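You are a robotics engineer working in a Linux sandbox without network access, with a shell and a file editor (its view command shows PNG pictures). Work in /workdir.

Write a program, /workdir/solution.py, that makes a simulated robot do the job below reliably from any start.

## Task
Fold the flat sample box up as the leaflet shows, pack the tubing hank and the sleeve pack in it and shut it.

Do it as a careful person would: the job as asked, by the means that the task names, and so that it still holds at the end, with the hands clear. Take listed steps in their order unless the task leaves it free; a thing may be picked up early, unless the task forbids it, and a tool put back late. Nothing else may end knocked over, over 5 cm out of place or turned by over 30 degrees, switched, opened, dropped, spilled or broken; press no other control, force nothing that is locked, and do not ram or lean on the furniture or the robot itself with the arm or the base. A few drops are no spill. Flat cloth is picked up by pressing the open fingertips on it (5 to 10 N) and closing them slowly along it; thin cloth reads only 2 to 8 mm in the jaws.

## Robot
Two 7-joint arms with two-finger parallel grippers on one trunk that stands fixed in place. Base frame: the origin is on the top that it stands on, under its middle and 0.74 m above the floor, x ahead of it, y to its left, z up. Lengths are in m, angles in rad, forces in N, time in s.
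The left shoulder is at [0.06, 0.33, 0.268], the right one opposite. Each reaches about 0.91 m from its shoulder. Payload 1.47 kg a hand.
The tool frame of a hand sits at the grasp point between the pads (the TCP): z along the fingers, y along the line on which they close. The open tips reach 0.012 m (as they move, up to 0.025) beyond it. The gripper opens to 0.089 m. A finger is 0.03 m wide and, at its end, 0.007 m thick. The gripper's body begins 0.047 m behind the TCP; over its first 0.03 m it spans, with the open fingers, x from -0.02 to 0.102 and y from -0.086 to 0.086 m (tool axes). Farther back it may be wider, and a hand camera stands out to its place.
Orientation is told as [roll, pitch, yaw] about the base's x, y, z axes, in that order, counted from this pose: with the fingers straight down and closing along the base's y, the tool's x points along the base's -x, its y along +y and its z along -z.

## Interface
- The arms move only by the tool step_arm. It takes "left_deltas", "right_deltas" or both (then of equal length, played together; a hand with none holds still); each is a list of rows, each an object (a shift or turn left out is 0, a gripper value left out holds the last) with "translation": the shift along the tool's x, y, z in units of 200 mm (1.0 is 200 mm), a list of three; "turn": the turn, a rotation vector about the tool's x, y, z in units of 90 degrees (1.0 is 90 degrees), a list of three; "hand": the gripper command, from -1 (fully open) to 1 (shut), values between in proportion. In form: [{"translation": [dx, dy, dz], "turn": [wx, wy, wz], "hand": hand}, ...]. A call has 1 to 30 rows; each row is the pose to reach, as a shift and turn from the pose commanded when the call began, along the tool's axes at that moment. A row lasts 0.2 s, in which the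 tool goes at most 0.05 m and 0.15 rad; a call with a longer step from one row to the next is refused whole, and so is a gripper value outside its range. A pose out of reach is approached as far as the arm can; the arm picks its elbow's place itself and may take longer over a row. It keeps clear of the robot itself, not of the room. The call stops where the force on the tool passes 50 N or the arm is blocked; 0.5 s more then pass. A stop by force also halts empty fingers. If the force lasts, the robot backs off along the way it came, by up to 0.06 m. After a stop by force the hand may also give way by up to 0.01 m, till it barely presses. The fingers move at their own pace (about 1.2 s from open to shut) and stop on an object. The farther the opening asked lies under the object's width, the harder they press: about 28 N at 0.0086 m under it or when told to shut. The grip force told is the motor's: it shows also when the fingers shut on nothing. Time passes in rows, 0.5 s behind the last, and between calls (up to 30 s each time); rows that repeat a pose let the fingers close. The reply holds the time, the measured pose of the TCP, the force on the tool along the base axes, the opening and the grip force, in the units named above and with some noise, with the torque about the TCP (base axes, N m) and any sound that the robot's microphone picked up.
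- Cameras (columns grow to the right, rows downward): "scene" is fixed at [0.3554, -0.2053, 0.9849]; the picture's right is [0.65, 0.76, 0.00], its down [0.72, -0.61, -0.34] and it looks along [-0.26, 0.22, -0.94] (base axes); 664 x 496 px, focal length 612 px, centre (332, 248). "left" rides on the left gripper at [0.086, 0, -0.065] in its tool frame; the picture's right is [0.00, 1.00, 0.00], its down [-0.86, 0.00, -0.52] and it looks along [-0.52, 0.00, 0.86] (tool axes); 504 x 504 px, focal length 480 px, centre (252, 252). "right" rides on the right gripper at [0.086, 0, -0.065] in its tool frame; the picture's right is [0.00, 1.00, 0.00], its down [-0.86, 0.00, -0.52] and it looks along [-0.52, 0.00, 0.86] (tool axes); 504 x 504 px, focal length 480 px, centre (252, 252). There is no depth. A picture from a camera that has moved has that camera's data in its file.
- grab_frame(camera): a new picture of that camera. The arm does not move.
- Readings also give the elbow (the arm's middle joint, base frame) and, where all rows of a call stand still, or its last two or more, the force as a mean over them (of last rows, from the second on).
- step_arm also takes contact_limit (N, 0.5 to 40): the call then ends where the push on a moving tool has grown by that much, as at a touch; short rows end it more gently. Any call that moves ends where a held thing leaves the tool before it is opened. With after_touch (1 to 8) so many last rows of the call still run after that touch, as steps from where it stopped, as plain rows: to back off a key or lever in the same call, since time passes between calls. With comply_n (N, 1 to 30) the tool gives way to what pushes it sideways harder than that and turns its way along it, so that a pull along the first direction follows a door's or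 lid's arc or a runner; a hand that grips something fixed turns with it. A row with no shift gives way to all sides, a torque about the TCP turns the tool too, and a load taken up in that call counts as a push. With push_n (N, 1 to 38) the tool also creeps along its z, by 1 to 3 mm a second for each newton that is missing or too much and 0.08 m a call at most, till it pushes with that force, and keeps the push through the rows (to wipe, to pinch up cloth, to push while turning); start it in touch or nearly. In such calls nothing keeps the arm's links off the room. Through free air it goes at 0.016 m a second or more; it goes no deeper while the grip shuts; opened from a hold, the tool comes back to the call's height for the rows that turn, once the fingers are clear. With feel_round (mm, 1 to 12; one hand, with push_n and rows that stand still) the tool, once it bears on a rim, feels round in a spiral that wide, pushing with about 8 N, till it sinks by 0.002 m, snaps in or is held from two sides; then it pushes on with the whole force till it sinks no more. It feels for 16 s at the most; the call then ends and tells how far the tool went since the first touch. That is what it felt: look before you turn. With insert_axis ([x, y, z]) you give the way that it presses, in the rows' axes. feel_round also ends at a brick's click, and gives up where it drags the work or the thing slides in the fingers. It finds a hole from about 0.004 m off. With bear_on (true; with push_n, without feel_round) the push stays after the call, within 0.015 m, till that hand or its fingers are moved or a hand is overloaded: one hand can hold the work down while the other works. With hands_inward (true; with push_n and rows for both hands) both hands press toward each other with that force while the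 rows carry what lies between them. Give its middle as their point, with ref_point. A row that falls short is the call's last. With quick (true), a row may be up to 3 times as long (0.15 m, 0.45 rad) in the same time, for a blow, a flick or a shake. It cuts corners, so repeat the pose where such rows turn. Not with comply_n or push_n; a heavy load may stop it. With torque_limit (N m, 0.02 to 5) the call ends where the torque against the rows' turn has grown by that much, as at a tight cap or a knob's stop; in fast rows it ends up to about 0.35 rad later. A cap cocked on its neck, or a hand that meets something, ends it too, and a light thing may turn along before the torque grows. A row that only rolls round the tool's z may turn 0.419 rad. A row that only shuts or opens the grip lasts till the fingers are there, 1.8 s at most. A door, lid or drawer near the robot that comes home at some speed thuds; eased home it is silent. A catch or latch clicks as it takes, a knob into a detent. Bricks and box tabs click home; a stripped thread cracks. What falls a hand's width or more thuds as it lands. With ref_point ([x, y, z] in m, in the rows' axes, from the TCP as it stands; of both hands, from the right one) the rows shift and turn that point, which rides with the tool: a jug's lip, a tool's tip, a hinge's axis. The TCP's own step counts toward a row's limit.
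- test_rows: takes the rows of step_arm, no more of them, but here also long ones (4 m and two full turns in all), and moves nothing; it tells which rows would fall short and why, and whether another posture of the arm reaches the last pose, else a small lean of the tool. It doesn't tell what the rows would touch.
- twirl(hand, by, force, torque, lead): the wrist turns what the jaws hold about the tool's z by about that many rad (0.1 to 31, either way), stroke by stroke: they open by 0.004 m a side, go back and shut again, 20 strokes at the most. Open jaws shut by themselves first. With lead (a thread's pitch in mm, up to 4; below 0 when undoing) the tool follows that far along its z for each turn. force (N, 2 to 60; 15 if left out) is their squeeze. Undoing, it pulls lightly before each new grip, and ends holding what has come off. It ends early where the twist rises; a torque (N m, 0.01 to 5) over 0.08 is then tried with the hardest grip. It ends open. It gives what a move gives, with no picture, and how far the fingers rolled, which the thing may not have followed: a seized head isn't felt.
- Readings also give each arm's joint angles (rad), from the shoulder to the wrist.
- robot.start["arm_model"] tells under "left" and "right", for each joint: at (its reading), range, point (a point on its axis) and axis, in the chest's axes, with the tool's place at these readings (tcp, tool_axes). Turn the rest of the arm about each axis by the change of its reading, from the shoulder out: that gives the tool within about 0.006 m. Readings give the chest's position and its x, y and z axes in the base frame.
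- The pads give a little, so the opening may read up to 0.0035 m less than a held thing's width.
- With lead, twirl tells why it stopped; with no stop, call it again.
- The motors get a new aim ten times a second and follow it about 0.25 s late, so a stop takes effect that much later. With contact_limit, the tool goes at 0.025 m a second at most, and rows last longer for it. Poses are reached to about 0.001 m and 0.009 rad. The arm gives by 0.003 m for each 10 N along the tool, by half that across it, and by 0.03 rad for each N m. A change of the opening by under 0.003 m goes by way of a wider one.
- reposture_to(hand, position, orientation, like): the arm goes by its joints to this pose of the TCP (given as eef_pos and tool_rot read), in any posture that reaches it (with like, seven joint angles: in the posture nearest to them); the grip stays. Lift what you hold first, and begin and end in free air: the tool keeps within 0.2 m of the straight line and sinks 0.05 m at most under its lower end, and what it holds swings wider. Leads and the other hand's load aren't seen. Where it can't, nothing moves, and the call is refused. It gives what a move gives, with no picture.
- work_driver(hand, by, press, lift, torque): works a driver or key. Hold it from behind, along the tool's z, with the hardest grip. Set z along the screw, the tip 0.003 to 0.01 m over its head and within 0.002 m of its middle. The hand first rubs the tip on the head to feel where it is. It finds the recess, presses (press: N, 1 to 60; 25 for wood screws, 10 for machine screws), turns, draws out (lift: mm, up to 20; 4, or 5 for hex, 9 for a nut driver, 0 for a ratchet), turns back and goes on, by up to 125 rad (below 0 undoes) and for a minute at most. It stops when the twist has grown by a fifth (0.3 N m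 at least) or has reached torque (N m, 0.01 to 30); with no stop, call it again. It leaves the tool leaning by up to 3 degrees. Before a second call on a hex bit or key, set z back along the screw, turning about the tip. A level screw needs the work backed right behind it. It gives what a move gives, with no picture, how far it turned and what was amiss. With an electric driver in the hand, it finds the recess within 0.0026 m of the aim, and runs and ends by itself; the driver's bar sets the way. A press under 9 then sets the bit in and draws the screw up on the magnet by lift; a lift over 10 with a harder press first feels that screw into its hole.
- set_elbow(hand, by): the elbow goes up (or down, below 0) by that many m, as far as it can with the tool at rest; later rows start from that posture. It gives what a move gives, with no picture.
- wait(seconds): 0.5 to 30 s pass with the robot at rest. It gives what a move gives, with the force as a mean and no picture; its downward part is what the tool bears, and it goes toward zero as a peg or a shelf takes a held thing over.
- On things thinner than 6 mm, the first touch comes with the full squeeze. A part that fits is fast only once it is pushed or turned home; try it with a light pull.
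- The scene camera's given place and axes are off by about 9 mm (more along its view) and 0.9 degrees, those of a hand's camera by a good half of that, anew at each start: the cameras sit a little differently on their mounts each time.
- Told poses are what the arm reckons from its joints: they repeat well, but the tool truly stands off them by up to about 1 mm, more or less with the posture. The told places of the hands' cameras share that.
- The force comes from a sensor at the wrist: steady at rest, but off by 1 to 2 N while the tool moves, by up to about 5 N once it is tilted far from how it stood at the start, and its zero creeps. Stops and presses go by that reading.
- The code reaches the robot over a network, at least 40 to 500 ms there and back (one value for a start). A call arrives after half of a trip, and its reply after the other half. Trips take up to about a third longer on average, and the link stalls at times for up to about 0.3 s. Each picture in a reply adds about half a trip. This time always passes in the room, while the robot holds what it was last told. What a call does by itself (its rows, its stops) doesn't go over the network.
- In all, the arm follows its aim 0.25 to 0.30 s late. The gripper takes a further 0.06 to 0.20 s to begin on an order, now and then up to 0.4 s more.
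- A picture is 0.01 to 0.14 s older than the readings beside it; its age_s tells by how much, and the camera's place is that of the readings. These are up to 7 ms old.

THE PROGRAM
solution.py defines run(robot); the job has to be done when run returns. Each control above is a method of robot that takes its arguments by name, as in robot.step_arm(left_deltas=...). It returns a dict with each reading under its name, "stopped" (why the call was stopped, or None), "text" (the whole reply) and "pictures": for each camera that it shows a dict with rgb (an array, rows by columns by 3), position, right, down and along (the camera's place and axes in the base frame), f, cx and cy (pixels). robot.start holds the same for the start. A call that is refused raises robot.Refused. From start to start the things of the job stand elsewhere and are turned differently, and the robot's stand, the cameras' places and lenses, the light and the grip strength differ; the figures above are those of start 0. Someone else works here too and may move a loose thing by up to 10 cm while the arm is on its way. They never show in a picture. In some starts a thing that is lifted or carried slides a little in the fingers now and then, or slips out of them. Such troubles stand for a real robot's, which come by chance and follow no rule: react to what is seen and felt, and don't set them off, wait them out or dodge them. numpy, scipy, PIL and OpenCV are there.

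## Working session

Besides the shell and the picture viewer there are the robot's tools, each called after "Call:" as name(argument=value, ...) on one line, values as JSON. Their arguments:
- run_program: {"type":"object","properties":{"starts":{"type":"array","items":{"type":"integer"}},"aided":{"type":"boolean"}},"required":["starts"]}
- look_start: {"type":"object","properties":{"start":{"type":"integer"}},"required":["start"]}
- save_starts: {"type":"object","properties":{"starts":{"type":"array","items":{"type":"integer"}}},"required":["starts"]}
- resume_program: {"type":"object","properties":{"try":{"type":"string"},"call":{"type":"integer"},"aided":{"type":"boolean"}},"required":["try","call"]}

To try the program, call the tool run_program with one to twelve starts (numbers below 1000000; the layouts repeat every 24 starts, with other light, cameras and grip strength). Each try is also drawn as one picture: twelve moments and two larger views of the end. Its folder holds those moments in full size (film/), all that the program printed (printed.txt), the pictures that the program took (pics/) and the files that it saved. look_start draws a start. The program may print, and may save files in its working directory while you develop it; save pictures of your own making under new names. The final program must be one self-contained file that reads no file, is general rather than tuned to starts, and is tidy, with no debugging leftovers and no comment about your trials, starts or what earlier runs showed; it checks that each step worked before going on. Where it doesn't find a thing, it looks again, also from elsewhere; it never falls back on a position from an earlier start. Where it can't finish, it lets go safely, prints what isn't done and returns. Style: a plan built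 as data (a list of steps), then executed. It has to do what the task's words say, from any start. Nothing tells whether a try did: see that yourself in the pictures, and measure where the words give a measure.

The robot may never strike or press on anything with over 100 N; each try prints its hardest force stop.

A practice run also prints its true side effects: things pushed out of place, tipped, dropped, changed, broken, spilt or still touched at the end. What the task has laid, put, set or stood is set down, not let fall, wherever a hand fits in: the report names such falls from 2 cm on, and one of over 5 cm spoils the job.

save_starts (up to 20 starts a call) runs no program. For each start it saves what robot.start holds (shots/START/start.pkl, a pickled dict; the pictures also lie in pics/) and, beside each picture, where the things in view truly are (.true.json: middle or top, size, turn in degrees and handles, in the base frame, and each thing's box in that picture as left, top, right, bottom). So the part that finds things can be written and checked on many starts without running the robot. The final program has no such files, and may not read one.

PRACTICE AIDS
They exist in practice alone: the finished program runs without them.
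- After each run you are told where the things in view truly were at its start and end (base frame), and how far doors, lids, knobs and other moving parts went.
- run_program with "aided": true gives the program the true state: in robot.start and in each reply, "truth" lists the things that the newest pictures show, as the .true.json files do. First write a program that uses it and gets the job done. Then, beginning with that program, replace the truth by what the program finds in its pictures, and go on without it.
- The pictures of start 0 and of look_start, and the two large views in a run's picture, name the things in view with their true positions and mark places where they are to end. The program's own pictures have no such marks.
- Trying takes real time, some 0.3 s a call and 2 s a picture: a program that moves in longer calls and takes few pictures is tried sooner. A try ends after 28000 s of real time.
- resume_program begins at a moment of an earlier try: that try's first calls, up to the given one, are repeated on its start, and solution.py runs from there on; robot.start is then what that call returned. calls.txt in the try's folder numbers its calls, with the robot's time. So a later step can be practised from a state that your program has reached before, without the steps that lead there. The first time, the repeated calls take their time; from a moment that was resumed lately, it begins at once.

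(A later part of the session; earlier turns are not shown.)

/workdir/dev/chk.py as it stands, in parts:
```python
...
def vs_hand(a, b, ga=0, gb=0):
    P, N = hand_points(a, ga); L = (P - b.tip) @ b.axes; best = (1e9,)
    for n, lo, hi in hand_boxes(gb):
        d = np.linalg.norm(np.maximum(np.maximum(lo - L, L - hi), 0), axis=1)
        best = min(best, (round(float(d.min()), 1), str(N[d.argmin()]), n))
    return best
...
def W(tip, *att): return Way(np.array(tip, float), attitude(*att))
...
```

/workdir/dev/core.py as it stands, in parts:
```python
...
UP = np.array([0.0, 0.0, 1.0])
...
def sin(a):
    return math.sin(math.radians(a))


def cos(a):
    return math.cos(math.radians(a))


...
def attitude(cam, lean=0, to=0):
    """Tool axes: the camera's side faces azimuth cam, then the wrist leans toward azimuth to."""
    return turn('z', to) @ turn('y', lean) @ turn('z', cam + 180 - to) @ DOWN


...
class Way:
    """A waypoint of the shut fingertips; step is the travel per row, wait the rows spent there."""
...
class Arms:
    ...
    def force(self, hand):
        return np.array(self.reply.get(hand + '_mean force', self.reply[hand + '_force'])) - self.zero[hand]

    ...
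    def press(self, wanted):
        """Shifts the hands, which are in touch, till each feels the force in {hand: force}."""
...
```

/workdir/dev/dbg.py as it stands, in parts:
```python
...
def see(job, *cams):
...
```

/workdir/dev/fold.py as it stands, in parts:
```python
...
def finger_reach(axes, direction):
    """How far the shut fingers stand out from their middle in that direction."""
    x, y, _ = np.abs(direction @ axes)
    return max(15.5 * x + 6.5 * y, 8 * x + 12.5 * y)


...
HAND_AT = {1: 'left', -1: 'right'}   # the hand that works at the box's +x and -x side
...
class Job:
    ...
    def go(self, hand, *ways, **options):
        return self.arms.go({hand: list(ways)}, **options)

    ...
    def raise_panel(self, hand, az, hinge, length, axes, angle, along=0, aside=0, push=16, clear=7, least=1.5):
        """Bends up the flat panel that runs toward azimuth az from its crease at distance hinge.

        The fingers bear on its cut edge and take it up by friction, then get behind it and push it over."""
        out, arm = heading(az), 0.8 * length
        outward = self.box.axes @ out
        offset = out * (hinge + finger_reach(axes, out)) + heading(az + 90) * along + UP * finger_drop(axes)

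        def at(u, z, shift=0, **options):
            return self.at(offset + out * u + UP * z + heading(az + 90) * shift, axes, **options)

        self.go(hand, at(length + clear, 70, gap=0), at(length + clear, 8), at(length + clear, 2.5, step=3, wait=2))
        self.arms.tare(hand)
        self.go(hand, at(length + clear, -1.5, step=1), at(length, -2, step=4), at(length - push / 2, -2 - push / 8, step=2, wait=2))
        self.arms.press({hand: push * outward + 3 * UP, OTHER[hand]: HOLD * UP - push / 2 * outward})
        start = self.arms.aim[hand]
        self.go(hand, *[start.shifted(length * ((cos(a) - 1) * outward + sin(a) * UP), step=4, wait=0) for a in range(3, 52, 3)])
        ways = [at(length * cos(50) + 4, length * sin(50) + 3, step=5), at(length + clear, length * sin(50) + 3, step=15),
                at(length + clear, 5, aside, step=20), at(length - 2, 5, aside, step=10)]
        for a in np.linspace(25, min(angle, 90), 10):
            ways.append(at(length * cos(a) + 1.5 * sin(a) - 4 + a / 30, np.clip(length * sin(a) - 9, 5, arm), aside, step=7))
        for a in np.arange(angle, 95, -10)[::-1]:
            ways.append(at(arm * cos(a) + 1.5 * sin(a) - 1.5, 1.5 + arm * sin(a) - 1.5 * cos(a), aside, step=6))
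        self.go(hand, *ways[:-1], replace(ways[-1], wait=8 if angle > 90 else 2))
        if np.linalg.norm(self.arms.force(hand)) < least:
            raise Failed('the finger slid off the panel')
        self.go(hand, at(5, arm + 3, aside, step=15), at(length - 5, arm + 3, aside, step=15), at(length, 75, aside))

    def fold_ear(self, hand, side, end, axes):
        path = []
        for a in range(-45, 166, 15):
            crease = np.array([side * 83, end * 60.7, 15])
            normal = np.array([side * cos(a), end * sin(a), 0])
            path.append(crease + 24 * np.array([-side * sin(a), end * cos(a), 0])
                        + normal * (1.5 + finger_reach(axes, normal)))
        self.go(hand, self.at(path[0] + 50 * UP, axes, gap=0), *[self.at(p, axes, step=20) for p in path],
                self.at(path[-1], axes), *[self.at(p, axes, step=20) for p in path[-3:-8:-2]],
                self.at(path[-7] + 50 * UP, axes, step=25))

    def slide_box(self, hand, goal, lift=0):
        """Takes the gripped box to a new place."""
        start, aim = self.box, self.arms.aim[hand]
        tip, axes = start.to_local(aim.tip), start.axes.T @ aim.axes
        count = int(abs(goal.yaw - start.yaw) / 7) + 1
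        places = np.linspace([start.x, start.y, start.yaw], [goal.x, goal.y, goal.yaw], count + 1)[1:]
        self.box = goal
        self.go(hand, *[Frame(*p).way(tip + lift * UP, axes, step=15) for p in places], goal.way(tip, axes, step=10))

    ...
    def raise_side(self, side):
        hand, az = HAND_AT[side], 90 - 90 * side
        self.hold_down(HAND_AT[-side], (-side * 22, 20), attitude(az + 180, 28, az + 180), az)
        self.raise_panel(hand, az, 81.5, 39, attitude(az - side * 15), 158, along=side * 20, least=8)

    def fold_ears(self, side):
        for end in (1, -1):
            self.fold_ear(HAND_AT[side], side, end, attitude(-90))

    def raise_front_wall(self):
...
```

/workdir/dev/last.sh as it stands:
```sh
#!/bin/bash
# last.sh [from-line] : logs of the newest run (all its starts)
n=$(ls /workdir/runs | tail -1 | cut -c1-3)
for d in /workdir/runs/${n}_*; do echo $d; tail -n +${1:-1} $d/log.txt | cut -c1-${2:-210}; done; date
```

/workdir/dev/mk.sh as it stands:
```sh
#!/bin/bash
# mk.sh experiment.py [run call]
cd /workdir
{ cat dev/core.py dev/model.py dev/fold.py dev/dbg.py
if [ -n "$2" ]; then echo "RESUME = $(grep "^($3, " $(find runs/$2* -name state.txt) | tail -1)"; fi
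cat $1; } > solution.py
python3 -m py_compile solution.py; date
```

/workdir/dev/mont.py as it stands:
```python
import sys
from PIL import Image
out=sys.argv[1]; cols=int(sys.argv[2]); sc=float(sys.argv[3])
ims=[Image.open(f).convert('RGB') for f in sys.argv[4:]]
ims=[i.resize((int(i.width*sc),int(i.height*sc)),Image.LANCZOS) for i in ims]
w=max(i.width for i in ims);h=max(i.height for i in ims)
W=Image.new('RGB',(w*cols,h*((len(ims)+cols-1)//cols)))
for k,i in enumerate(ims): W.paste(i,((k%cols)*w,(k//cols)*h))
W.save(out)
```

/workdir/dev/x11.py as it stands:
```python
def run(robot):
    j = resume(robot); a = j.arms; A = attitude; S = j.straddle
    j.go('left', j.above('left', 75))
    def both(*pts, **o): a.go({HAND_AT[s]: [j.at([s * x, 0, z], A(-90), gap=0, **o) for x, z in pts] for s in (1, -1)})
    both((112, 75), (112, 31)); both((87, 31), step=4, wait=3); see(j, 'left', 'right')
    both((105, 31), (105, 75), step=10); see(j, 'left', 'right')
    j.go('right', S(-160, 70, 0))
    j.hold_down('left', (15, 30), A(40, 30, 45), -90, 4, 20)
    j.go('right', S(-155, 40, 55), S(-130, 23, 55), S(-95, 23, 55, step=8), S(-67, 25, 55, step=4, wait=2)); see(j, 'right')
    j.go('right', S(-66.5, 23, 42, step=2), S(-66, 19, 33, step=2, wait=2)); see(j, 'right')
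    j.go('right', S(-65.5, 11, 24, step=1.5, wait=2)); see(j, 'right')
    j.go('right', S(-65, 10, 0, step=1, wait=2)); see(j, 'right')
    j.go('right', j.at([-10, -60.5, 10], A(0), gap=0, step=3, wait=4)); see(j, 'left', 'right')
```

```bash
cd /workdir && sh dev/last.sh 1 200
```

```text
/workdir/runs/041_start3
#72 184s | l [20.4 19.2 75.1] e[0.3 -0.3 0.1] F[0.4 -0.1 -0.6] g0.0
#73 188s | l [111.5 0.8 31.5] e[-0.5 0.8 0.5] F[-0.2 0.1 -0.6] g0.0 | r [-112.2 -0.1 30.8] e[-0.2 -0.1 -0.2] F[0.5 0.6 0. ] g0.0
#74 191s | l [91.2 0.4 32.4] e[4.2 0.4 1.4] F[12.1 -0.1 7. ] g0.0 | r [-91.7 0.5 30.7] e[-4.7 0.5 -0.3] F[-12.7 1. 5.7] g0.0
#76 SEE BW=0 FW=36 IW=45 LBE=78 LFE=88 LID=0 LS=92 LW=0 RBE=77 RFE=88 RS=92 RW=0 WT=1 box=([3.0, 0.0, 2.0], 0, 0)
#77 194s | l [104.4 0.6 75.5] e[-0.6 0.6 0.5] F[-0.1 0.1 -0.8] g0.0 | r [-104.8 0.3 75. ] e[0.2 0.3 0. ] F[0. 0. -0.1] g0.0
#79 SEE BW=0 FW=36 IW=45 LBE=78 LFE=78 LID=0 LS=84 LW=0 RBE=77 RFE=78 RS=78 RW=0 WT=1 box=([3.0, 0.0, 2.0], 0, 0)
#80 198s | r [-9.7 -143.4 69.8] e[0.3 0.1 -0.2] F[0.4 0.3 0.7] g32.8
#81 203s | l [14.2 30.4 15.6] e[-0.8 0.4 0.6] F[0.4 -1. -0.6] g0.0
#82 205s | l [14.3 30.3 10.3] e[-0.7 0.3 3. ] F[2.7 1.1 7.2] g0.0
#83 207s | l [14.3 30.2 10.2] e[-4.2 0.2 6.8] F[0.4 2.3 14.4] g0.0
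#84 208s | l [14.3 30.2 10.2] e[-5.2 0.3 8.2] F[-0.5 2.6 16.4] g0.0
#85 209s | l [14.4 30.2 10.2] e[-5.4 0.6 9.1] F[-1.7 2.8 18.5] g0.0
#86 215s | r [-9.7 -59.1 39.2] e[0.3 -1.6 0.7] F[-0. -2.9 2.1] g33.3
#87 SEE BW=0 FW=91 IW=62 LBE=78 LFE=95 LID=0 LS=80 RBE=77 RFE=94 RS=77 RW=0 WT=7 box=([3.0, 0.0, 1.0], 0, 0)
#88 218s | r [-9.1 -55.6 34. ] e[0.9 -3.5 6.1] F[-1.8 -4. 12.8] g34.0
#89 SEE BW=0 FW=93 IW=85 LBE=78 LFE=108 LID=0 LS=79 LW=0 RBE=77 RFE=104 RS=78 RW=0 WT=13 box=([3.0, 0.0, 1.0], 0, 0)
#90 221s | r [-9.1 -58. 33.7] e[0.9 -7.5 16. ] F[-8.6 -4.4 37.7] g37.2
#91 SEE BW=0 FW=93 IW=88 LBE=78 LFE=106 LID=0 LS=80 LW=0 RBE=77 RFE=103 RS=79 RW=0 WT=16 box=([3.0, 0.0, 1.0], 0, 0)
#92 224s | r [-8.4 -50. 15.7] e[1.6 -1.5 5.7] F[-2. 1.2 14.1] g40.0
#93 SEE BW=0 FW=90 IW=124 LBE=78 LFE=90 LID=0 LS=84 LW=0 RBE=77 RFE=90 RS=84 RW=0 WT=21 box=([3.0, 0.0, 1.0], 0, 0)
#94 227s | r [-7.2 -55. 13.7] e[2.8 5.5 3.7] F[0.5 13.1 14.7] g34.5
#96 SEE BW=0 FW=90 IW=123 LBE=78 LFE=90 LID=0 LS=86 LW=0 RBE=77 RFE=90 RS=86 RW=0 WT=46 box=([4.0, -3.0, 1.0], 1, 0)
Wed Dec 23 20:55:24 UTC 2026
```

```bash
cd /workdir && python3 dev/mont.py tmp/m.png 3 0.9 $(ls runs/041_start3/pics/*.png | tail -6)
```

```text
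(no output)
```

View /workdir/tmp/m.png

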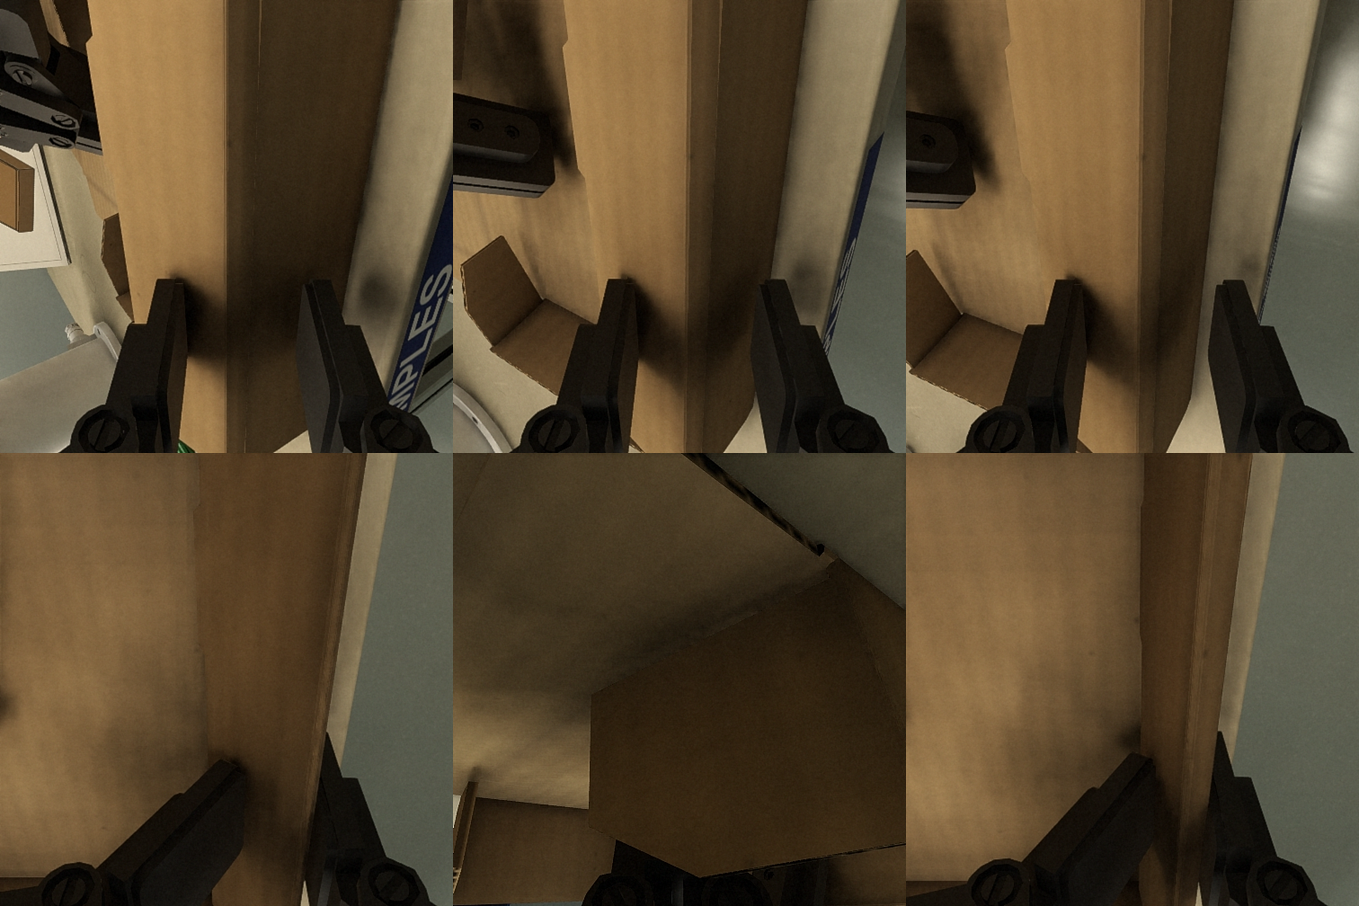

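```bash
cd /workdir
python3 - <<'E'
s=open('dev/fold.py').read()
s=s.replace("at(length, -2, step=4), at(length - push / 2, -2 - push / 8, step=2, wait=2))","at(length, -1.5, step=4), at(length - push / 2.5, -2, step=2, wait=2))")
i=s.index("    def fold_ear("); k=s.index("    def slide_box(")
s=s[:i]+'''    def fold_ear(self, hand, side, end, axes, angle):
        def at(a, z=7, step=20):
            normal = np.array([side * cos(a), end * sin(a), 0])
            return self.at(np.array([side * 83, end * 60.7, z]) + 24 * np.array([-side * sin(a), end * cos(a), 0])
                           + normal * (1.5 + finger_reach(axes, normal)), axes, step=step, gap=0)

        self.go(hand, at(-55, 65, 40), *map(at, range(-55, angle, 18)), replace(at(angle, step=5), wait=3),
                *map(at, (150, 120, 90, 70)), at(70, 65, 30))

'''+s[k:]
s=s.replace("""        for end in (1, -1):
            self.fold_ear(HAND_AT[side], side, end, attitude(-90))
""","""        hand, axes = HAND_AT[side], attitude(-90)
        self.fold_ear(hand, side, 1, axes, 165)
        self.fold_ear(hand, side, -1, axes, 182)
        see(self, hand)  # DEV
        self.go(hand, *[self.at([side * x, 0, z], axes, **options) for x, z, options in (
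            (115, 65, {}), (115, 33, {}), (100, 33, {'step': 10}), (87.5, 33, {'step': 3, 'wait': 3}))])
        self.go(hand, self.at([side * 100, 0, 33], axes, step=3), self.at([side * 110, 0, 70], axes))
""")
s=s.replace("attitude(az - side * 15), 158,","attitude(az - side * 15), 168,")
open('dev/fold.py','w').write(s)
s=open('dev/x10.py').read()
i=s.index("    j.go('right', S(-160, 70, 0)")
t=open('dev/x11.py').read()
s=s[:i]+"    j.go('right', S(-160, 70, 0))\n"+t[t.index("    j.go('right', S(-155, 40, 55)"):]
open('dev/x10.py','w').write(s)
E
cat dev/x10.py; sh dev/mk.sh dev/x10.py 039 24
```

```text
def run(robot):
    j = resume(robot); a = j.arms; A = attitude
    for s in (1, -1):
        j.raise_side(s); see(j, HAND_AT[s])
        j.fold_ears(s); j.box = see(j, HAND_AT[s])
        if s > 0:
            j.let_go('right', 60); a.go({'left': [j.at([90, -40, 80], A(-40))], 'right': [j.at([-140, 0, 80], A(195))]})
    j.raise_front_wall(); j.box = see(j, 'right')
    S = j.straddle
    j.let_go('left', 25); see(j, 'right'); j.hold_down('left', (15, 30), A(40, 30, 45), -90, 4, 20, over=25)
    j.go('right', S(-160, 70, 0))
    j.go('right', S(-155, 40, 55), S(-130, 23, 55), S(-95, 23, 55, step=8), S(-67, 25, 55, step=4, wait=2)); see(j, 'right')
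    j.go('right', S(-66.5, 23, 42, step=2), S(-66, 19, 33, step=2, wait=2)); see(j, 'right')
    j.go('right', S(-65.5, 11, 24, step=1.5, wait=2)); see(j, 'right')
    j.go('right', S(-65, 10, 0, step=1, wait=2)); see(j, 'right')
    j.go('right', j.at([-10, -60.5, 10], A(0), gap=0, step=3, wait=4)); see(j, 'left', 'right')
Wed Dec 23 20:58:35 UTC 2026
```

Call:
resume_program(try="runs/039_start3", call=24, aided=true)

```text
start 3: the program crashed; ended at 84 s after 10 calls; force stops 1, the hardest at 52 N; side effects: flat box is still touched; flat box right side is still touched; picture: runs/042_start3/film.png
truly, at the start (base frame, m): flat sample box middle [0.197, -0.048, 0.002], turned 94.0 degrees; tubing hank middle [0.203, -0.279, 0.009], turned -18.0 degrees; flat sample box inside top [0.195, -0.048, 0.003], turned 94.0 degrees; sleeve pack middle [0.032, 0.187, 0.013], turned 43.0 degrees; flat sample box right front ear middle [0.276, 0.058, 0.002], turned to -0.0 degrees (shut 90.0, open 0.0); flat sample box inner wall middle [0.326, -0.04, 0.002], turned to 0.0 degrees (shut 90.0, open 0.0); flat sample box wall top middle [0.304, -0.041, 0.002], turned to -0.0 degrees (shut 90.0, open 0.0); flat sample box front wall middle [0.281, -0.043, 0.002], turned to -0.0 degrees (shut 90.0, open 0.0); flat sample box right side middle [0.191, 0.053, 0.002], turned to 0.0 degrees (shut 90.0, open 0.0); flat sample box left front ear middle [0.288, -0.144, 0.002], turned to -0.0 degrees (shut 90.0, open 0.0); flat sample box right back ear middle [0.108, 0.047, 0.002], turned to 0.0 degrees (shut 90.0, open 0.0); flat sample box left side middle [0.203, -0.149, 0.002], turned to 0.0 degrees (shut 90.0, open 0.0); flat sample box back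 wall middle [0.113, -0.053, 0.002], turned to -0.0 degrees (shut 90.0, open 0.0); flat sample box left back ear middle [0.121, -0.154, 0.002], turned to 0.0 degrees (shut 90.0, open 0.0)
truly, at the end (base frame, m): flat sample box middle [0.279, -0.005, 0.002], turned 90.0 degrees; tubing hank middle [0.203, -0.279, 0.009], turned -18.0 degrees; flat sample box inside top [0.277, -0.005, 0.003], turned 90.0 degrees; sleeve pack middle [0.032, 0.187, 0.013], turned 43.0 degrees; flat sample box right side middle [0.279, 0.061, 0.013], turned to 145.2 degrees (shut 90.0, open 0.0); flat sample box right back ear middle [0.199, 0.067, 0.021], turned to -27.8 degrees (shut 90.0, open 0.0); flat sample box back wall middle [0.195, -0.004, 0.002], turned to 0.1 degrees (shut 90.0, open 0.0); flat sample box left side middle [0.279, -0.106, 0.002], turned to 0.2 degrees (shut 90.0, open 0.0); flat sample box left back ear middle [0.196, -0.105, 0.002], turned to 0.8 degrees (shut 90.0, open 0.0); flat sample box right front ear middle [0.361, 0.067, 0.022], turned to -27.7 degrees (shut 90.0, open 0.0); flat sample box front wall middle [0.363, -0.005, 0.002], turned to 0.1 degrees (shut 90.0, open 0.0); flat sample box left front ear middle [0.364, -0.106, 0.002], turned to 0.1 degrees (shut 90.0, open 0.0); flat sample box wall top middle [0.386, -0.005, 0.002], turned to 1.3 degrees (shut 90.0, open 0.0); flat sample box lid middle [0.117, -0.004, 0.002], turned to -0.1 degrees (shut 90.0, open 0.0); flat sample box inner wall middle [0.403, -0.005, 0.014], turned to 39.9 degrees (shut 90.0, open 0.0); flat sample box right lid wing middle [0.114, 0.087, 0.002], turned to 0.0 degrees (shut 90.0, open 0.0)
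truly, parts that move: flat sample box right front ear turns from 90 (shut) to 0 (open) degrees: -0 at the start, -27.9 to 0.1 on the way, -27.7 at the end; flat sample box inner wall turns from 90 (shut) to 0 (open) degrees: 0 at the start, 0 to 40 on the way, 39.9 at the end; flat sample box wall top turns from 90 (shut) to 0 (open) degrees: -0 at the start, -0 to 1.4 on the way, 1.3 at the end; flat sample box front wall turns from 90 (shut) to 0 (open) degrees: -0 at the start, -0.1 to 0.1 on the way, 0.1 at the end; flat sample box right side turns from 90 (shut) to 0 (open) degrees: 0 at the start, 0 to 145.2 on the way, 145.2 at the end; flat sample box left front ear turns from 90 (shut) to 0 (open) degrees: -0 at the start, -0 to 0.1 on the way, 0.1 at the end; flat sample box right back ear turns from 90 (shut) to 0 (open) degrees: 0 at the start, -28.2 to 0.4 on the way, -27.8 at the end; flat sample box left side turns from 90 (shut) to 0 (open) degrees: 0 at the start, 0 to 0.2 on the way, 0.2 at the end
Traceback (most recent call last):
  File "solution.py", line 424, in run
    j.raise_side(s); see(j, HAND_AT[s])
    ~~~~~~~~~~~~^^^
  File "solution.py", line 360, in raise_side
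    self.raise_panel(hand, az, 81.5, 39, attitude(az - side * 15), 168, along=side * 20, least=8)
    ~~~~~~~~~~~~~~~~^^^^^^^^^^^^^^^^^^^^^^^^^^^^^^^^^^^^^^^^^^^^^^^^^^^^^^^^^^^^^^^^^^^^^^^^^^^^^
  File "solution.py", line 314, in raise_panel
    self.go(hand, *ways[:-1], replace(ways[-1], wait=8 if angle > 90 else 2))
    ~~~~~~~^^^^^^^^^^^^^^^^^^^^^^^^^^^^^^^^^^^^^^^^^^^^^^^^^^^^^^^^^^^^^^^^^^
  File "solution.py", line 270, in go
    return self.arms.go({hand: list(ways)}, **options)
           ~~~~~~~~~~~~^^^^^^^^^^^^^^^^^^^^^^^^^^^^^^^
  File "solution.py", line 161, in go
    raise Failed('a move fell short: ' + stopped)
<run_path>.Failed: a move fell short: stopped in row 28 (left hand): the force on the tool passed its limit at 52 N (the readings are from after the stop); the commanded pose is now the measured one
```

```bash
cd /workdir && sh dev/last.sh 1 150
```

```text
/workdir/runs/042_start3
#25 60s | r [-21.6 20.1 14.4] e[0.4 0.1 0.1] F[0.3 0.1 -0.3] g0.0
#26 62s | r [-21.9 19.7 9.2] e[0.1 -0.3 5. ] F[-5.5 5.1 25.6] g0.0
#27 63s | r [-21.9 19.7 9.2] e[0.1 -3.4 6.5] F[-7.3 1.8 33. ] g0.0
#28 66s | l [143.8 20.1 2.7] e[-0.3 0.1 0.2] F[0.1 0. -0.6] g0.0
#29 69s | l [135.2 20.6 0.1] e[4.4 0.6 2.1] F[13.7 0.7 12.9] g0.0
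#30 71s | l [135.1 20.8 0.2] e[5.8 0.3 0.3] F[14.2 -5.1 4.7] g0.0
#31 72s | l [134.9 20.7 0.2] e[6.8 3.3 0. ] F[16.5 1.8 8.9] g0.0
#32 74s | l [135. 20.8 0.2] e[6.5 2.3 -1.1] F[15.8 -1.6 4. ] g0.0
#33 78s | l [118. 20.9 32.6] e[4. 2.4 1. ] F[11.1 3.1 9.1] g0.0
#34 84s | l [68.1 19.7 20.3] e[1.6 -0.3 10.8] F[25.4 12.2 42.2] g0.0 stopped in row 28 (left hand): the force on the tool passed its limit at 52 N (th
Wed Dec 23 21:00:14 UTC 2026
```

```bash
cd /workdir && python3 - <<'E'
s=open('dev/fold.py').read()
i=s.index("        for a in np.arange(angle, 95, -10)[::-1]:"); k=s.index("        if np.linalg.norm(self.arms.force(hand)) < least:")
s=s[:i]+'''
        def over(a, **options):
            return at(arm * cos(a) + 1.5 * sin(a) - 1.5, 1.5 + arm * sin(a) - 1.5 * cos(a), aside, **options)

        ways += [over(a, step=6) for a in np.arange(min(angle, 140), 95, -10)[::-1]]
        self.go(hand, *ways[:-1], replace(ways[-1], wait=2))
        for a in range(145, angle + 1, 5):
            if np.linalg.norm(self.arms.force(hand)) > 33:
                break
            self.go(hand, over(a, step=1, wait=4)); see(self, hand)
'''+s[k:]
s=s.replace("attitude(az - side * 15), 168,","attitude(az - side * 15), 175,")
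open('dev/fold.py','w').write(s)
E
sh dev/mk.sh dev/x10.py 039 24
```

```text
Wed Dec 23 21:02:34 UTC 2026
```

Call:
resume_program(try="runs/039_start3", call=24, aided=true)

```text
start 3: the program crashed; ended at 109 s after 26 calls; force stops 1, the hardest at 50 N; side effects: flat box is still touched; flat box right back ear is still touched; picture: runs/043_start3/film.png
truly, at the start (base frame, m): flat sample box middle [0.197, -0.048, 0.002], turned 94.0 degrees; tubing hank middle [0.203, -0.279, 0.009], turned -18.0 degrees; flat sample box inside top [0.195, -0.048, 0.003], turned 94.0 degrees; sleeve pack middle [0.032, 0.187, 0.013], turned 43.0 degrees; flat sample box right front ear middle [0.276, 0.058, 0.002], turned to -0.0 degrees (shut 90.0, open 0.0); flat sample box inner wall middle [0.326, -0.04, 0.002], turned to 0.0 degrees (shut 90.0, open 0.0); flat sample box wall top middle [0.304, -0.041, 0.002], turned to -0.0 degrees (shut 90.0, open 0.0); flat sample box front wall middle [0.281, -0.043, 0.002], turned to -0.0 degrees (shut 90.0, open 0.0); flat sample box right side middle [0.191, 0.053, 0.002], turned to 0.0 degrees (shut 90.0, open 0.0); flat sample box left front ear middle [0.288, -0.144, 0.002], turned to -0.0 degrees (shut 90.0, open 0.0); flat sample box right back ear middle [0.108, 0.047, 0.002], turned to 0.0 degrees (shut 90.0, open 0.0); flat sample box left side middle [0.203, -0.149, 0.002], turned to 0.0 degrees (shut 90.0, open 0.0); flat sample box back wall middle [0.113, -0.053, 0.002], turned to -0.0 degrees (shut 90.0, open 0.0); flat sample box left back ear middle [0.121, -0.154, 0.002], turned to 0.0 degrees (shut 90.0, open 0.0)
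truly, at the end (base frame, m): flat sample box middle [0.28, -0.007, 0.002], turned 92.0 degrees; tubing hank middle [0.203, -0.279, 0.009], turned -18.0 degrees; flat sample box inside top [0.279, -0.007, 0.003], turned 92.0 degrees; flat sample box right back ear middle [0.195, 0.067, 0.02], turned to 9.8 degrees (shut 90.0, open 0.0); flat sample box back wall middle [0.197, -0.009, 0.002], turned to 0.0 degrees (shut 90.0, open 0.0); flat sample box right lid wing middle [0.113, 0.08, 0.002], turned to 0.1 degrees (shut 90.0, open 0.0); flat sample box left side middle [0.284, -0.108, 0.002], turned to 0.2 degrees (shut 90.0, open 0.0); flat sample box right side middle [0.278, 0.073, 0.021], turned to 94.7 degrees (shut 90.0, open 0.0); flat sample box front wall middle [0.364, -0.004, 0.002], turned to 0.7 degrees (shut 90.0, open 0.0); flat sample box lid middle [0.118, -0.012, 0.002], turned to 0.0 degrees (shut 90.0, open 0.0); flat sample box left front ear middle [0.368, -0.105, 0.002], turned to 0.1 degrees (shut 90.0, open 0.0); flat sample box wall top middle [0.387, -0.003, 0.002], turned to 1.1 degrees (shut 90.0, open 0.0); flat sample box inner wall middle [0.405, -0.003, 0.015], turned to 39.7 degrees (shut 90.0, open 0.0); flat sample box left lid wing middle [0.119, -0.103, 0.002], turned to 0.0 degrees (shut 90.0, open 0.0); flat sample box right front ear middle [0.356, 0.092, 0.022], turned to -43.6 degrees (shut 90.0, open 0.0); flat sample box lid flap middle [0.044, -0.014, 0.002], turned to 0.0 degrees (shut 90.0, open 0.0)
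truly, parts that move: flat sample box right front ear turns from 90 (shut) to 0 (open) degrees: -0 at the start, -78.9 to 0.1 on the way, -43.6 at the end; flat sample box inner wall turns from 90 (shut) to 0 (open) degrees: 0 at the start, 0 to 40 on the way, 39.7 at the end; flat sample box wall top turns from 90 (shut) to 0 (open) degrees: -0 at the start, -0 to 1.4 on the way, 1.1 at the end; flat sample box front wall turns from 90 (shut) to 0 (open) degrees: -0 at the start, -0.1 to 0.7 on the way, 0.7 at the end; flat sample box right side turns from 90 (shut) to 0 (open) degrees: 0 at the start, 0 to 161.6 on the way, 94.7 at the end; flat sample box left front ear turns from 90 (shut) to 0 (open) degrees: -0 at the start, -0 to 0.1 on the way, 0.1 at the end; flat sample box right back ear turns from 90 (shut) to 0 (open) degrees: 0 at the start, -78.9 to 10.1 on the way, 9.8 at the end; flat sample box left side turns from 90 (shut) to 0 (open) degrees: 0 at the start, 0 to 0.2 on the way, 0.2 at the end
Traceback (most recent call last):
  File "solution.py", line 432, in run
    j.fold_ears(s); j.box = see(j, HAND_AT[s])
    ~~~~~~~~~~~^^^
  File "solution.py", line 371, in fold_ears
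    self.fold_ear(hand, side, 1, axes, 165)
    ~~~~~~~~~~~~~^^^^^^^^^^^^^^^^^^^^^^^^^^
  File "solution.py", line 332, in fold_ear
    self.go(hand, at(-55, 65, 40), *map(at, range(-55, angle, 18)), replace(at(angle, step=5), wait=3),
    ~~~~~~~^^^^^^^^^^^^^^^^^^^^^^^^^^^^^^^^^^^^^^^^^^^^^^^^^^^^^^^^^^^^^^^^^^^^^^^^^^^^^^^^^^^^^^^^^^^^
  File "solution.py", line 270, in go
    return self.arms.go({hand: list(ways)}, **options)
           ~~~~~~~~~~~~^^^^^^^^^^^^^^^^^^^^^^^^^^^^^^^
  File "solution.py", line 161, in go
    raise Failed('a move fell short: ' + stopped)
<run_path>.Failed: a move fell short: stopped in row 21 (right hand): the force on the tool passed its limit at 50 N (the readings are from after the stop); the commanded pose is now the measured one
```

```bash
cd /workdir && sh dev/last.sh 9 150
```

```text
/workdir/runs/043_start3
#33 83s | l [75.4 21.4 23.5] e[1.6 1.4 0.8] F[5.3 -0.2 2.3] g0.0
#34 85s | l [73.7 21.1 21.8] e[1.7 1.1 1.2] F[6.4 2.6 5.6] g0.0
#35 SEE BW=0 FW=0 IW=40 LBE=0 LFE=0 LID=0 LS=0 RBE=-12 RFE=-12 RS=140 RW=0 WT=1 box=([0.0, -1.0, 1.0], 0, 0)
#36 88s | l [72.1 21.1 20.2] e[1.7 1.1 1.8] F[7.5 3. 8.5] g0.0
#37 SEE BW=0 FW=0 IW=40 LBE=0 LFE=0 LID=0 LS=0 RBE=-22 RFE=-22 RS=144 RW=0 WT=1 box=([0.0, -1.0, 1.0], 0, 0)
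#38 90s | l [70.6 21. 18.1] e[1.6 1. 2.1] F[9.3 2.8 11. ] g0.0
#39 SEE BW=0 FW=0 IW=40 LBE=0 LFE=0 LID=0 LS=0 RBE=-36 RFE=-37 RS=149 RW=0 WT=1 box=([0.0, -1.0, 1.0], 0, 0)
#40 93s | l [69.1 20.9 15.4] e[1.3 0.9 1.8] F[7.1 1.9 8.1] g0.0
#41 SEE BW=0 FW=0 IW=40 LBE=0 LFE=0 LID=0 LS=0 RBE=-60 RFE=-60 RS=155 RW=0 WT=1 box=([0.0, -1.0, 1.0], 0, 0)
#42 95s | l [68.2 20.8 13.1] e[1.3 0.8 2.1] F[8.1 2.1 9.2] g0.0
#43 SEE BW=0 FW=0 IW=40 LBE=0 LFE=0 LID=0 LS=0 RBE=-72 RFE=-73 RS=159 RW=0 WT=1 box=([0.0, -1.0, 1.0], 0, 0)
#44 98s | l [67.4 20.6 12.1] e[1.2 0.6 3.7] F[13.7 5. 20.5] g0.0
#45 SEE BW=0 FW=0 IW=40 LBE=0 LFE=0 LID=0 LS=0 RBE=-79 RFE=-79 RS=161 RW=0 WT=1 box=([0.0, -1.0, 1.0], 0, 0)
#46 100s | l [67.1 20.4 11.7] e[1.4 0.4 6. ] F[18.3 7.5 30.1] g0.0
#47 SEE BW=0 FW=0 IW=40 LBE=1 LFE=0 LID=0 LS=0 RBE=-79 RFE=-79 RS=162 RW=0 WT=1 box=([0.0, -1.0, 1.0], 0, 0)
#48 103s | l [136.6 20.3 75.7] e[-0.5 0.3 0.7] F[-0.4 0. 0.4] g0.0
#49 SEE BW=0 FW=0 IW=40 LBE=1 LFE=0 LID=0 LS=0 LW=0 RBE=-44 RFE=-44 RS=96 WT=1 box=([0.0, -1.0, 1.0], 0, 0)
#50 108s | l [82.5 91.6 6. ] e[25.6 43.5 -1. ] F[-0.3 0. 0.6] g0.0 stopped in row 21 (right hand): the force on the tool passed its limit at 50 N (the
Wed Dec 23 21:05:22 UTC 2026
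```

```bash
cd /workdir
python3 - <<'E'
s=open('dev/fold.py').read()
i=s.index("        ways += [over(a, step=6)"); k=s.index("        if np.linalg.norm(self.arms.force(hand)) < least:")
s=s[:i]+'''        ways += [over(a, step=6 if a < 140 else 1) for a in np.arange(angle, 95, -9)[::-1]]
        self.go(hand, *ways[:-1], replace(ways[-1], wait=4))
'''+s[k:]
s=s.replace("attitude(az - side * 15), 175, along=side * 20, least=8)","attitude(az - side * 15), 164, along=side * 20, least=5)\n        self.arms.press({HAND_AT[-side]: 16 * UP})")
s=s.replace("def at(a, z=7, step=20):","def at(a, z=5.5, step=15):").replace("side * 83, end * 60.7, z]) + 24 *","side * 81.5, end * 60.7, z]) + 28 *")
s=s.replace("at(-55, 65, 40), *map(at, range(-55, angle, 18))","at(-62, 65, 40), *map(at, range(-62, angle, 15))")
s=s.replace("hand, axes = HAND_AT[side], attitude(-90)","hand, axes = HAND_AT[side], attitude(90 - 90 * side)")
s=s.replace("self.fold_ear(hand, side, 1, axes, 165)","self.fold_ear(hand, side, 1, axes, 160)").replace("self.fold_ear(hand, side, -1, axes, 182)","self.fold_ear(hand, side, -1, axes, 180)")
s=s.replace("(115, 65, {}), (115, 33, {}), (100, 33, {'step': 10}), (87.5, 33, {'step': 3, 'wait': 3}))","(120, 65, {}), (120, 33, {}), (108, 33, {'step': 10}), (96.5, 33, {'step': 3, 'wait': 3}))")
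s=s.replace("self.at([side * 100, 0, 33], axes, step=3), self.at([side * 110, 0, 70], axes)","self.at([side * 106, 0, 33], axes, step=3), self.at([side * 115, 0, 70], axes)")
open('dev/fold.py','w').write(s)
E
cat > tmp/t.py <<'E'
exec(open('/workdir/dev/chk.py').read())
def reach_(axes,d):
    x,y,_=np.abs(d@axes); return max(15.5*x+6.5*y,8*x+12.5*y)
for side in (1,-1):
    az=90-90*side; hold=W([-side*22,20,9.5],az+180,28,az+180); ax=attitude(az)
    for end in (1,-1):
        o=[]
        for a in (-62,0,60,90,120,150,180):
            n=np.array([side*cos(a),end*sin(a),0]); p=np.array([side*81.5,end*60.7,5.5])+28*np.array([-side*sin(a),end*cos(a),0])+n*(1.5+reach_(ax,n))
            o.append(vs_hand(Way(p,ax),hold))
        print(side,end,o)
E
python3 tmp/t.py; sh dev/mk.sh dev/x10.py 039 24
```

```text
1 1 [(73.6, 'blackbox', 'blackbox'), (64.9, 'blackbox', 'blackbox'), (38.3, 'blackbox', 'blackbox'), (19.8, 'blackbox', 'blackbox'), (9.0, 'blackbox', 'blackbox'), (11.6, 'blackbox', 'blackbox'), (24.3, 'blackbox', 'blackbox')]
1 -1 [(83.5, 'blackbox', 'blackbox'), (84.7, 'blackbox', 'body2'), (56.5, 'blackbox', 'body2'), (38.5, 'blackbox', 'body2'), (28.5, 'blackbox', 'body2'), (28.0, 'blackbox', 'blackbox'), (27.4, 'blackbox', 'blackbox')]
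-1 1 [(73.6, 'blackbox', 'blackbox'), (64.9, 'blackbox', 'blackbox'), (38.3, 'blackbox', 'blackbox'), (19.8, 'blackbox', 'blackbox'), (9.0, 'blackbox', 'blackbox'), (11.6, 'blackbox', 'blackbox'), (24.3, 'blackbox', 'blackbox')]
-1 -1 [(83.5, 'blackbox', 'blackbox'), (84.7, 'blackbox', 'body2'), (56.5, 'blackbox', 'body2'), (38.5, 'blackbox', 'body2'), (28.5, 'blackbox', 'body2'), (28.0, 'blackbox', 'blackbox'), (27.4, 'blackbox', 'blackbox')]
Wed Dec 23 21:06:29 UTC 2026
```

Call:
resume_program(try="runs/039_start3", call=24, aided=true)

```text
start 3: the program ran to its end; ended at 241 s after 77 calls; force stops 0; side effects: flat box is still touched; flat box front is still touched; flat box roll is still touched; flat box inner is still touched; picture: runs/044_start3/film.png
truly, at the start (base frame, m): flat sample box middle [0.197, -0.048, 0.002], turned 94.0 degrees; tubing hank middle [0.203, -0.279, 0.009], turned -18.0 degrees; flat sample box inside top [0.195, -0.048, 0.003], turned 94.0 degrees; sleeve pack middle [0.032, 0.187, 0.013], turned 43.0 degrees; flat sample box right front ear middle [0.276, 0.058, 0.002], turned to -0.0 degrees (shut 90.0, open 0.0); flat sample box inner wall middle [0.326, -0.04, 0.002], turned to 0.0 degrees (shut 90.0, open 0.0); flat sample box wall top middle [0.304, -0.041, 0.002], turned to -0.0 degrees (shut 90.0, open 0.0); flat sample box front wall middle [0.281, -0.043, 0.002], turned to -0.0 degrees (shut 90.0, open 0.0); flat sample box right side middle [0.191, 0.053, 0.002], turned to 0.0 degrees (shut 90.0, open 0.0); flat sample box left front ear middle [0.288, -0.144, 0.002], turned to -0.0 degrees (shut 90.0, open 0.0); flat sample box right back ear middle [0.108, 0.047, 0.002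], turned to 0.0 degrees (shut 90.0, open 0.0); flat sample box left side middle [0.203, -0.149, 0.002], turned to 0.0 degrees (shut 90.0, open 0.0); flat sample box back wall middle [0.113, -0.053, 0.002], turned to -0.0 degrees (shut 90.0, open 0.0); flat sample box left back ear middle [0.121, -0.154, 0.002], turned to 0.0 degrees (shut 90.0, open 0.0)
truly, at the end (base frame, m): flat sample box middle [0.28, -0.002, 0.001], turned 90.0 degrees; tubing hank middle [0.203, -0.279, 0.009], turned -18.0 degrees; flat sample box inside top [0.278, -0.002, 0.003], turned 90.0 degrees; sleeve pack middle [0.032, 0.187, 0.013], turned 43.0 degrees; flat sample box inner wall middle [0.333, -0.001, 0.037], turned to 124.2 degrees (shut 90.0, open 0.0); flat sample box front wall middle [0.346, -0.001, 0.021], turned to 82.9 degrees (shut 90.0, open 0.0); flat sample box wall top middle [0.349, -0.001, 0.044], turned to 2.6 degrees (shut 90.0, open 0.0); flat sample box right back ear middle [0.215, 0.058, 0.022], turned to 79.6 degrees (shut 90.0, open 0.0); flat sample box back wall middle [0.196, -0.002, 0.002], turned to 0.2 degrees (shut 90.0, open 0.0); flat sample box right side middle [0.279, 0.081, 0.021], turned to 87.3 degrees (shut 90.0, open 0.0); flat sample box left back ear middle [0.215, -0.063, 0.022], turned to 78.5 degrees (shut 90.0, open 0.0); flat sample box left side middle [0.281, -0.084, 0.021], turned to 87.5 degrees (shut 90.0, open 0.0); flat sample box lid middle [0.118, -0.003, 0.002], turned to -0.1 degrees (shut 90.0, open 0.0); flat sample box left lid wing middle [0.116, -0.094, 0.002], turned to -0.0 degrees (shut 90.0, open 0.0); flat sample box lid flap middle [0.044, -0.003, 0.002], turned to -0.0 degrees (shut 90.0, open 0.0); yellow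 probe sleeve middle [0.252, 0.449, 0.007], turned -90.0 degrees
truly, parts that move: flat sample box right front ear turns from 90 (shut) to 0 (open) degrees: -0 at the start, -69.9 to 144 on the way, 88.7 at the end; flat sample box inner wall turns from 90 (shut) to 0 (open) degrees: 0 at the start, 0 to 124.2 on the way, 124.2 at the end; flat sample box wall top turns from 90 (shut) to 0 (open) degrees: -0 at the start, -0 to 11.5 on the way, 2.6 at the end; flat sample box front wall turns from 90 (shut) to 0 (open) degrees: -0 at the start, -0.1 to 90.7 on the way, 82.9 at the end; flat sample box right side turns from 90 (shut) to 0 (open) degrees: 0 at the start, 0 to 158 on the way, 87.3 at the end; flat sample box left front ear turns from 90 (shut) to 0 (open) degrees: -0 at the start, -72.6 to 146 on the way, 88.9 at the end; flat sample box right back ear turns from 90 (shut) to 0 (open) degrees: 0 at the start, -69.8 to 80 on the way, 79.6 at the end; flat sample box left side turns from 90 (shut) to 0 (open) degrees: 0 at the start, 0 to 158.9 on the way, 87.5 at the end
```

```bash
cd /workdir && sh dev/last.sh 9 150
```

```text
/workdir/runs/044_start3
#33 78s | l [118.1 20.8 32.6] e[4. 2.3 1. ] F[11.7 4.9 10. ] g0.0
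#34 85s | l [73.1 20.9 21.7] e[2. 0.9 2.3] F[7.5 1.3 6.5] g0.0
#35 88s | l [68. 20.8 14. ] e[0.9 0.8 2.5] F[7.7 2.4 9.6] g0.0
#36 90s | l [137. 21.1 75.4] e[-0.2 1.1 0.4] F[-0.1 -0.1 -0.2] g0.0
#37 92s | r [-21.4 20.9 9.6] e[1.2 -3.1 3.5] F[-1.1 -2.7 11.6] g0.0
#38 94s | r [-21.4 21.1 9.5] e[2.7 -1.3 4.9] F[-0.8 1.4 19. ] g0.0
#39 95s | r [-21.4 21.1 9.6] e[2.6 -2.1 4.3] F[0.2 0.4 14.4] g0.0
#40 SEE BW=0 FW=0 IW=40 LBE=0 LFE=0 LID=0 LS=0 LW=0 RBE=-33 RFE=-33 RS=87 WT=1 box=([-0.0, 1.0, 2.0], 0, 0)
#41 102s | l [60.3 85.3 6.4] e[-0.4 0. 0.9] F[-0.3 0.3 0. ] g0.0
#42 104s | l [60.2 85.8 66. ] e[-0.5 0.5 1. ] F[-0.2 0.2 0.1] g0.0
#43 110s | l [51.3 -45.2 5.9] e[-0.4 0.4 0.4] F[-0.2 -0.2 0. ] g0.0
#44 112s | l [60.3 -85.2 65.5] e[-0.4 0.1 0.5] F[-0.4 -0.1 -0.1] g0.0
#45 SEE BW=0 FW=0 IW=40 LBE=0 LFE=0 LID=0 LS=0 LW=0 RBE=80 RFE=90 RS=76 WT=1 box=([-0.0, 1.0, 2.0], 0, 0)
#46 116s | l [96.7 0.7 33. ] e[0.2 0.7 0. ] F[1.4 0.2 0.1] g0.0
#47 118s | l [114.8 -0.1 70.9] e[-0.2 -0.1 0.9] F[-0.4 -0.2 0.5] g0.0
#48 SEE BW=0 FW=0 IW=40 LBE=0 LFE=0 LID=0 LS=0 LW=0 RBE=80 RFE=90 RS=87 WT=1 box=([-0.0, 1.0, 2.0], 0, 0)
#49 120s | r [-21.7 20.3 59.9] e[-0.3 0.4 -0.1] F[0.1 -0.4 0. ] g0.0
#50 122s | l [89.8 -39.5 80.3] e[-0.2 0.5 0.3] F[-0.2 0.3 0.1] g0.0 | r [-140.3 0.3 80.3] e[-0.3 0.3 0.3] F[-0.4 0. 0. ] g0.0
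#51 125s | l [21.5 20.6 14.8] e[-0.5 0.6 0.6] F[0.3 -0.6 -0. ] g0.0
#52 127s | l [21.5 20.6 9.4] e[-0.5 0.6 5.1] F[4.5 4.7 20.2] g0.0
#53 129s | l [21.4 20.5 9.3] e[-1.1 -2.3 8.1] F[5.3 3.8 28.7] g0.0
#54 130s | l [21.3 20.5 9.3] e[-0.5 -4.6 8.8] F[6.6 -1.1 26.9] g0.0
#55 131s | l [21.3 20.5 9.3] e[-1. -3.9 10.3] F[6.8 2.1 34.5] g0.0
#56 134s | r [-143.9 20.1 1.8] e[0.2 0.1 -0.7] F[-0.2 -0. 0.2] g0.0
#57 137s | r [-136. 19.6 0. ] e[-5.3 -0.4 2. ] F[-16.5 1.1 15.4] g0.0
#58 138s | r [-135.9 19.8 0. ] e[-4.8 -0.9 -0.4] F[-12. -3.9 3.6] g0.0
#59 140s | r [-135.9 19.7 0. ] e[-7.4 1.3 -0.5] F[-15.9 2.4 9.4] g0.0
#60 141s | r [-135.7 19.9 0.1] e[-7.2 0.1 -1.6] F[-16.6 -3.5 3.5] g0.0
#61 143s | r [-135.7 20.  0.1] e[-6.8 2.3 -1.7] F[-14.6 1. 4.9] g0.0
#62 147s | r [-119. 19.7 32.4] e[-4.6 2. 0.3] F[-11.1 3.8 8.8] g0.0
#63 154s | r [-73.6 20.5 20.7] e[-2.5 0.5 1.3] F[-9. 2.2 8.8] g0.0
#64 157s | r [-68.8 20.5 13.2] e[-1.7 0.5 1.7] F[-8.4 2.8 10.5] g0.0
#65 159s | r [-137. 20.2 75.7] e[0.1 0.2 0.7] F[0. 0.2 0.4] g0.0
#66 161s | l [21.1 20.3 9.6] e[-1.4 -4.9 6.6] F[2.7 -3.7 17.2] g0.0
#67 163s | l [21.1 20.3 9.6] e[-2.7 -2.6 6.8] F[1.6 -0.4 17.7] g0.0
#68 SEE BW=0 FW=0 IW=40 LBE=-35 LFE=-35 LID=0 LS=87 LW=0 RBE=80 RFE=90 RS=87 RW=0 WT=1 box=([0.0, 0.0, 2.0], 0, 0)
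#69 170s | r [-60.7 85.4 5.6] e[0. 0.1 0.1] F[-0.3 0.4 0.4] g0.0
#70 171s | r [-60.6 85.8 65.6] e[0.1 0.5 0.6] F[-0.4 -0.3 0.4] g0.0
#71 178s | r [-51. -45.3 5.4] e[0.8 0.2 -0.1] F[0.3 -0.1 0.2] g0.0
#72 180s | r [-60.8 -85.1 65. ] e[-0.1 0.2 0. ] F[-0.3 -0.2 -0.2] g0.0
#73 SEE BW=0 FW=0 IW=40 LBE=78 LFE=90 LID=0 LS=76 LW=0 RBE=80 RFE=90 RS=87 RW=0 WT=1 box=([-1.0, -0.0, 2.0], 0, 0)
#74 184s | r [-97.2 0.8 32.9] e[-0.7 0.8 -0.1] F[-3.2 -0.4 0.4] g0.0
#75 186s | r [-114.3 0.8 70.6] e[0.7 0.8 0.6] F[0.4 0.1 0.1] g0.0
#76 SEE BW=0 FW=0 IW=40 LBE=78 LFE=90 LID=0 LS=88 LW=0 RBE=80 RFE=90 RS=87 RW=0 WT=1 box=([-1.0, -0.0, 2.0], 0, 0)
#77 190s | r [19.2 -161.  2.8] e[1.2 0.3 0.3] F[0.1 0.2 0.2] g0.0
#78 194s | r [18.9 -127.3 0.6] e[0.9 -4.2 2.6] F[-0.7 -6.7 3.7] g0.0
#79 196s | r [18.7 -126.9 2.1] e[1.1 -7.9 4. ] F[0.8 -11.6 1.6] g0.0 | l [21.8 20.7 9.4] e[-6. 1.1 10.7] F[0.5 9.7 34.7] g0.0
#80 201s | r [18.6 -105.6 38.7] e[0.9 -4.2 3.6] F[-0.5 -6.6 3.7] g0.0
#81 207s | r [17.8 -89.3 38.3] e[-0.2 -0.2 0.4] F[-1.3 -3.1 -0.3] g0.0
#82 209s | r [18.4 -127.3 75.1] e[0.4 1. 0.1] F[-0.3 0.3 -0.3] g0.0
#83 SEE BW=0 FW=41 IW=46 LBE=78 LFE=90 LID=0 LS=88 LW=0 RBE=80 RFE=90 RS=87 RW=0 WT=2 box=([0.0, -1.0, 1.0], 0, 0)
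#84 211s | l [21.2 21.3 25.1] e[-0.6 0.2 0.1] F[-0.2 0.6 0.3] g0.0
#85 SEE BW=0 FW=40 IW=46 LBE=78 LFE=90 LID=0 LS=88 LW=0 RBE=80 RFE=90 RS=87 RW=0 WT=1 box=([0.0, 0.0, 2.0], 0, 0)
#86 215s | l [14.7 30.8 15.3] e[-0.3 0.8 0.3] F[0.4 -0.4 -0.5] g0.0
#87 217s | l [14.2 30. 10. ] e[-0.8 -0. 2.6] F[1.2 1.6 6.6] g0.0
#88 218s | l [14.4 30. 9.8] e[-3.3 -0.4 6.3] F[-1.9 -0.3 18. ] g0.0
#89 220s | l [14.3 30. 9.6] e[-2.7 1.6 5.9] F[0.3 4.1 20.3] g0.0
#90 223s | r [-9.7 -143. 70.2] e[0.3 0.5 0.2] F[-0.1 -0. -0.4] g32.8
#91 229s | r [-9.8 -58.6 39.4] e[0.2 -1. 0.9] F[-0. -2.6 1.5] g33.3
#92 SEE BW=0 FW=91 IW=64 LBE=78 LFE=90 LID=0 LS=88 RBE=80 RFE=90 RS=87 RW=0 WT=8 box=([0.0, 0.0, 1.0], 0, 0)
#93 232s | r [-9.1 -51.7 29.6] e[0.9 0.4 1.6] F[-0.4 -0.7 3.4] g33.3
#94 SEE BW=0 FW=91 IW=98 LBE=78 LFE=90 LID=0 LS=88 LW=0 RBE=80 RFE=90 RS=87 RW=0 WT=12 box=([0.0, 0.0, 1.0], 0, 0)
#95 235s | r [-9.2 -49.9 18.8] e[0.8 0.5 1.1] F[-0.5 -0.9 2.8] g34.0
#96 SEE BW=0 FW=91 IW=118 LBE=78 LFE=90 LID=0 LS=88 LW=0 RBE=80 RFE=90 RS=87 RW=0 WT=10 box=([0.0, 0.0, 1.0], 0, 0)
#97 238s | r [-9.2 -48.8 10.6] e[0.8 -0.3 0.6] F[0.9 -3.1 0.5] g34.8
#98 SEE BW=0 FW=89 IW=113 LBE=78 LFE=89 LID=0 LS=88 LW=0 RBE=80 RFE=89 RS=87 RW=0 WT=6 box=([0.0, 0.0, 1.0], 0, 0)
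#99 241s | r [-9.2 -55.8 9.5] e[0.8 4.7 -0.5] F[1.5 5.6 -0.1] g34.0
#101 SEE BW=0 FW=83 IW=124 LBE=78 LFE=89 LID=0 LS=88 LW=0 RBE=80 RFE=89 RS=87 RW=0 WT=3 box=([0.0, -2.0, 1.0], 0, 0)
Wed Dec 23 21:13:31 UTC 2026
```

```bash
cd /workdir && python3 dev/mont.py tmp/m.png 3 0.8 $(ls runs/044_start3/pics/*.png | tail -6)
```

```text
(no output)
```

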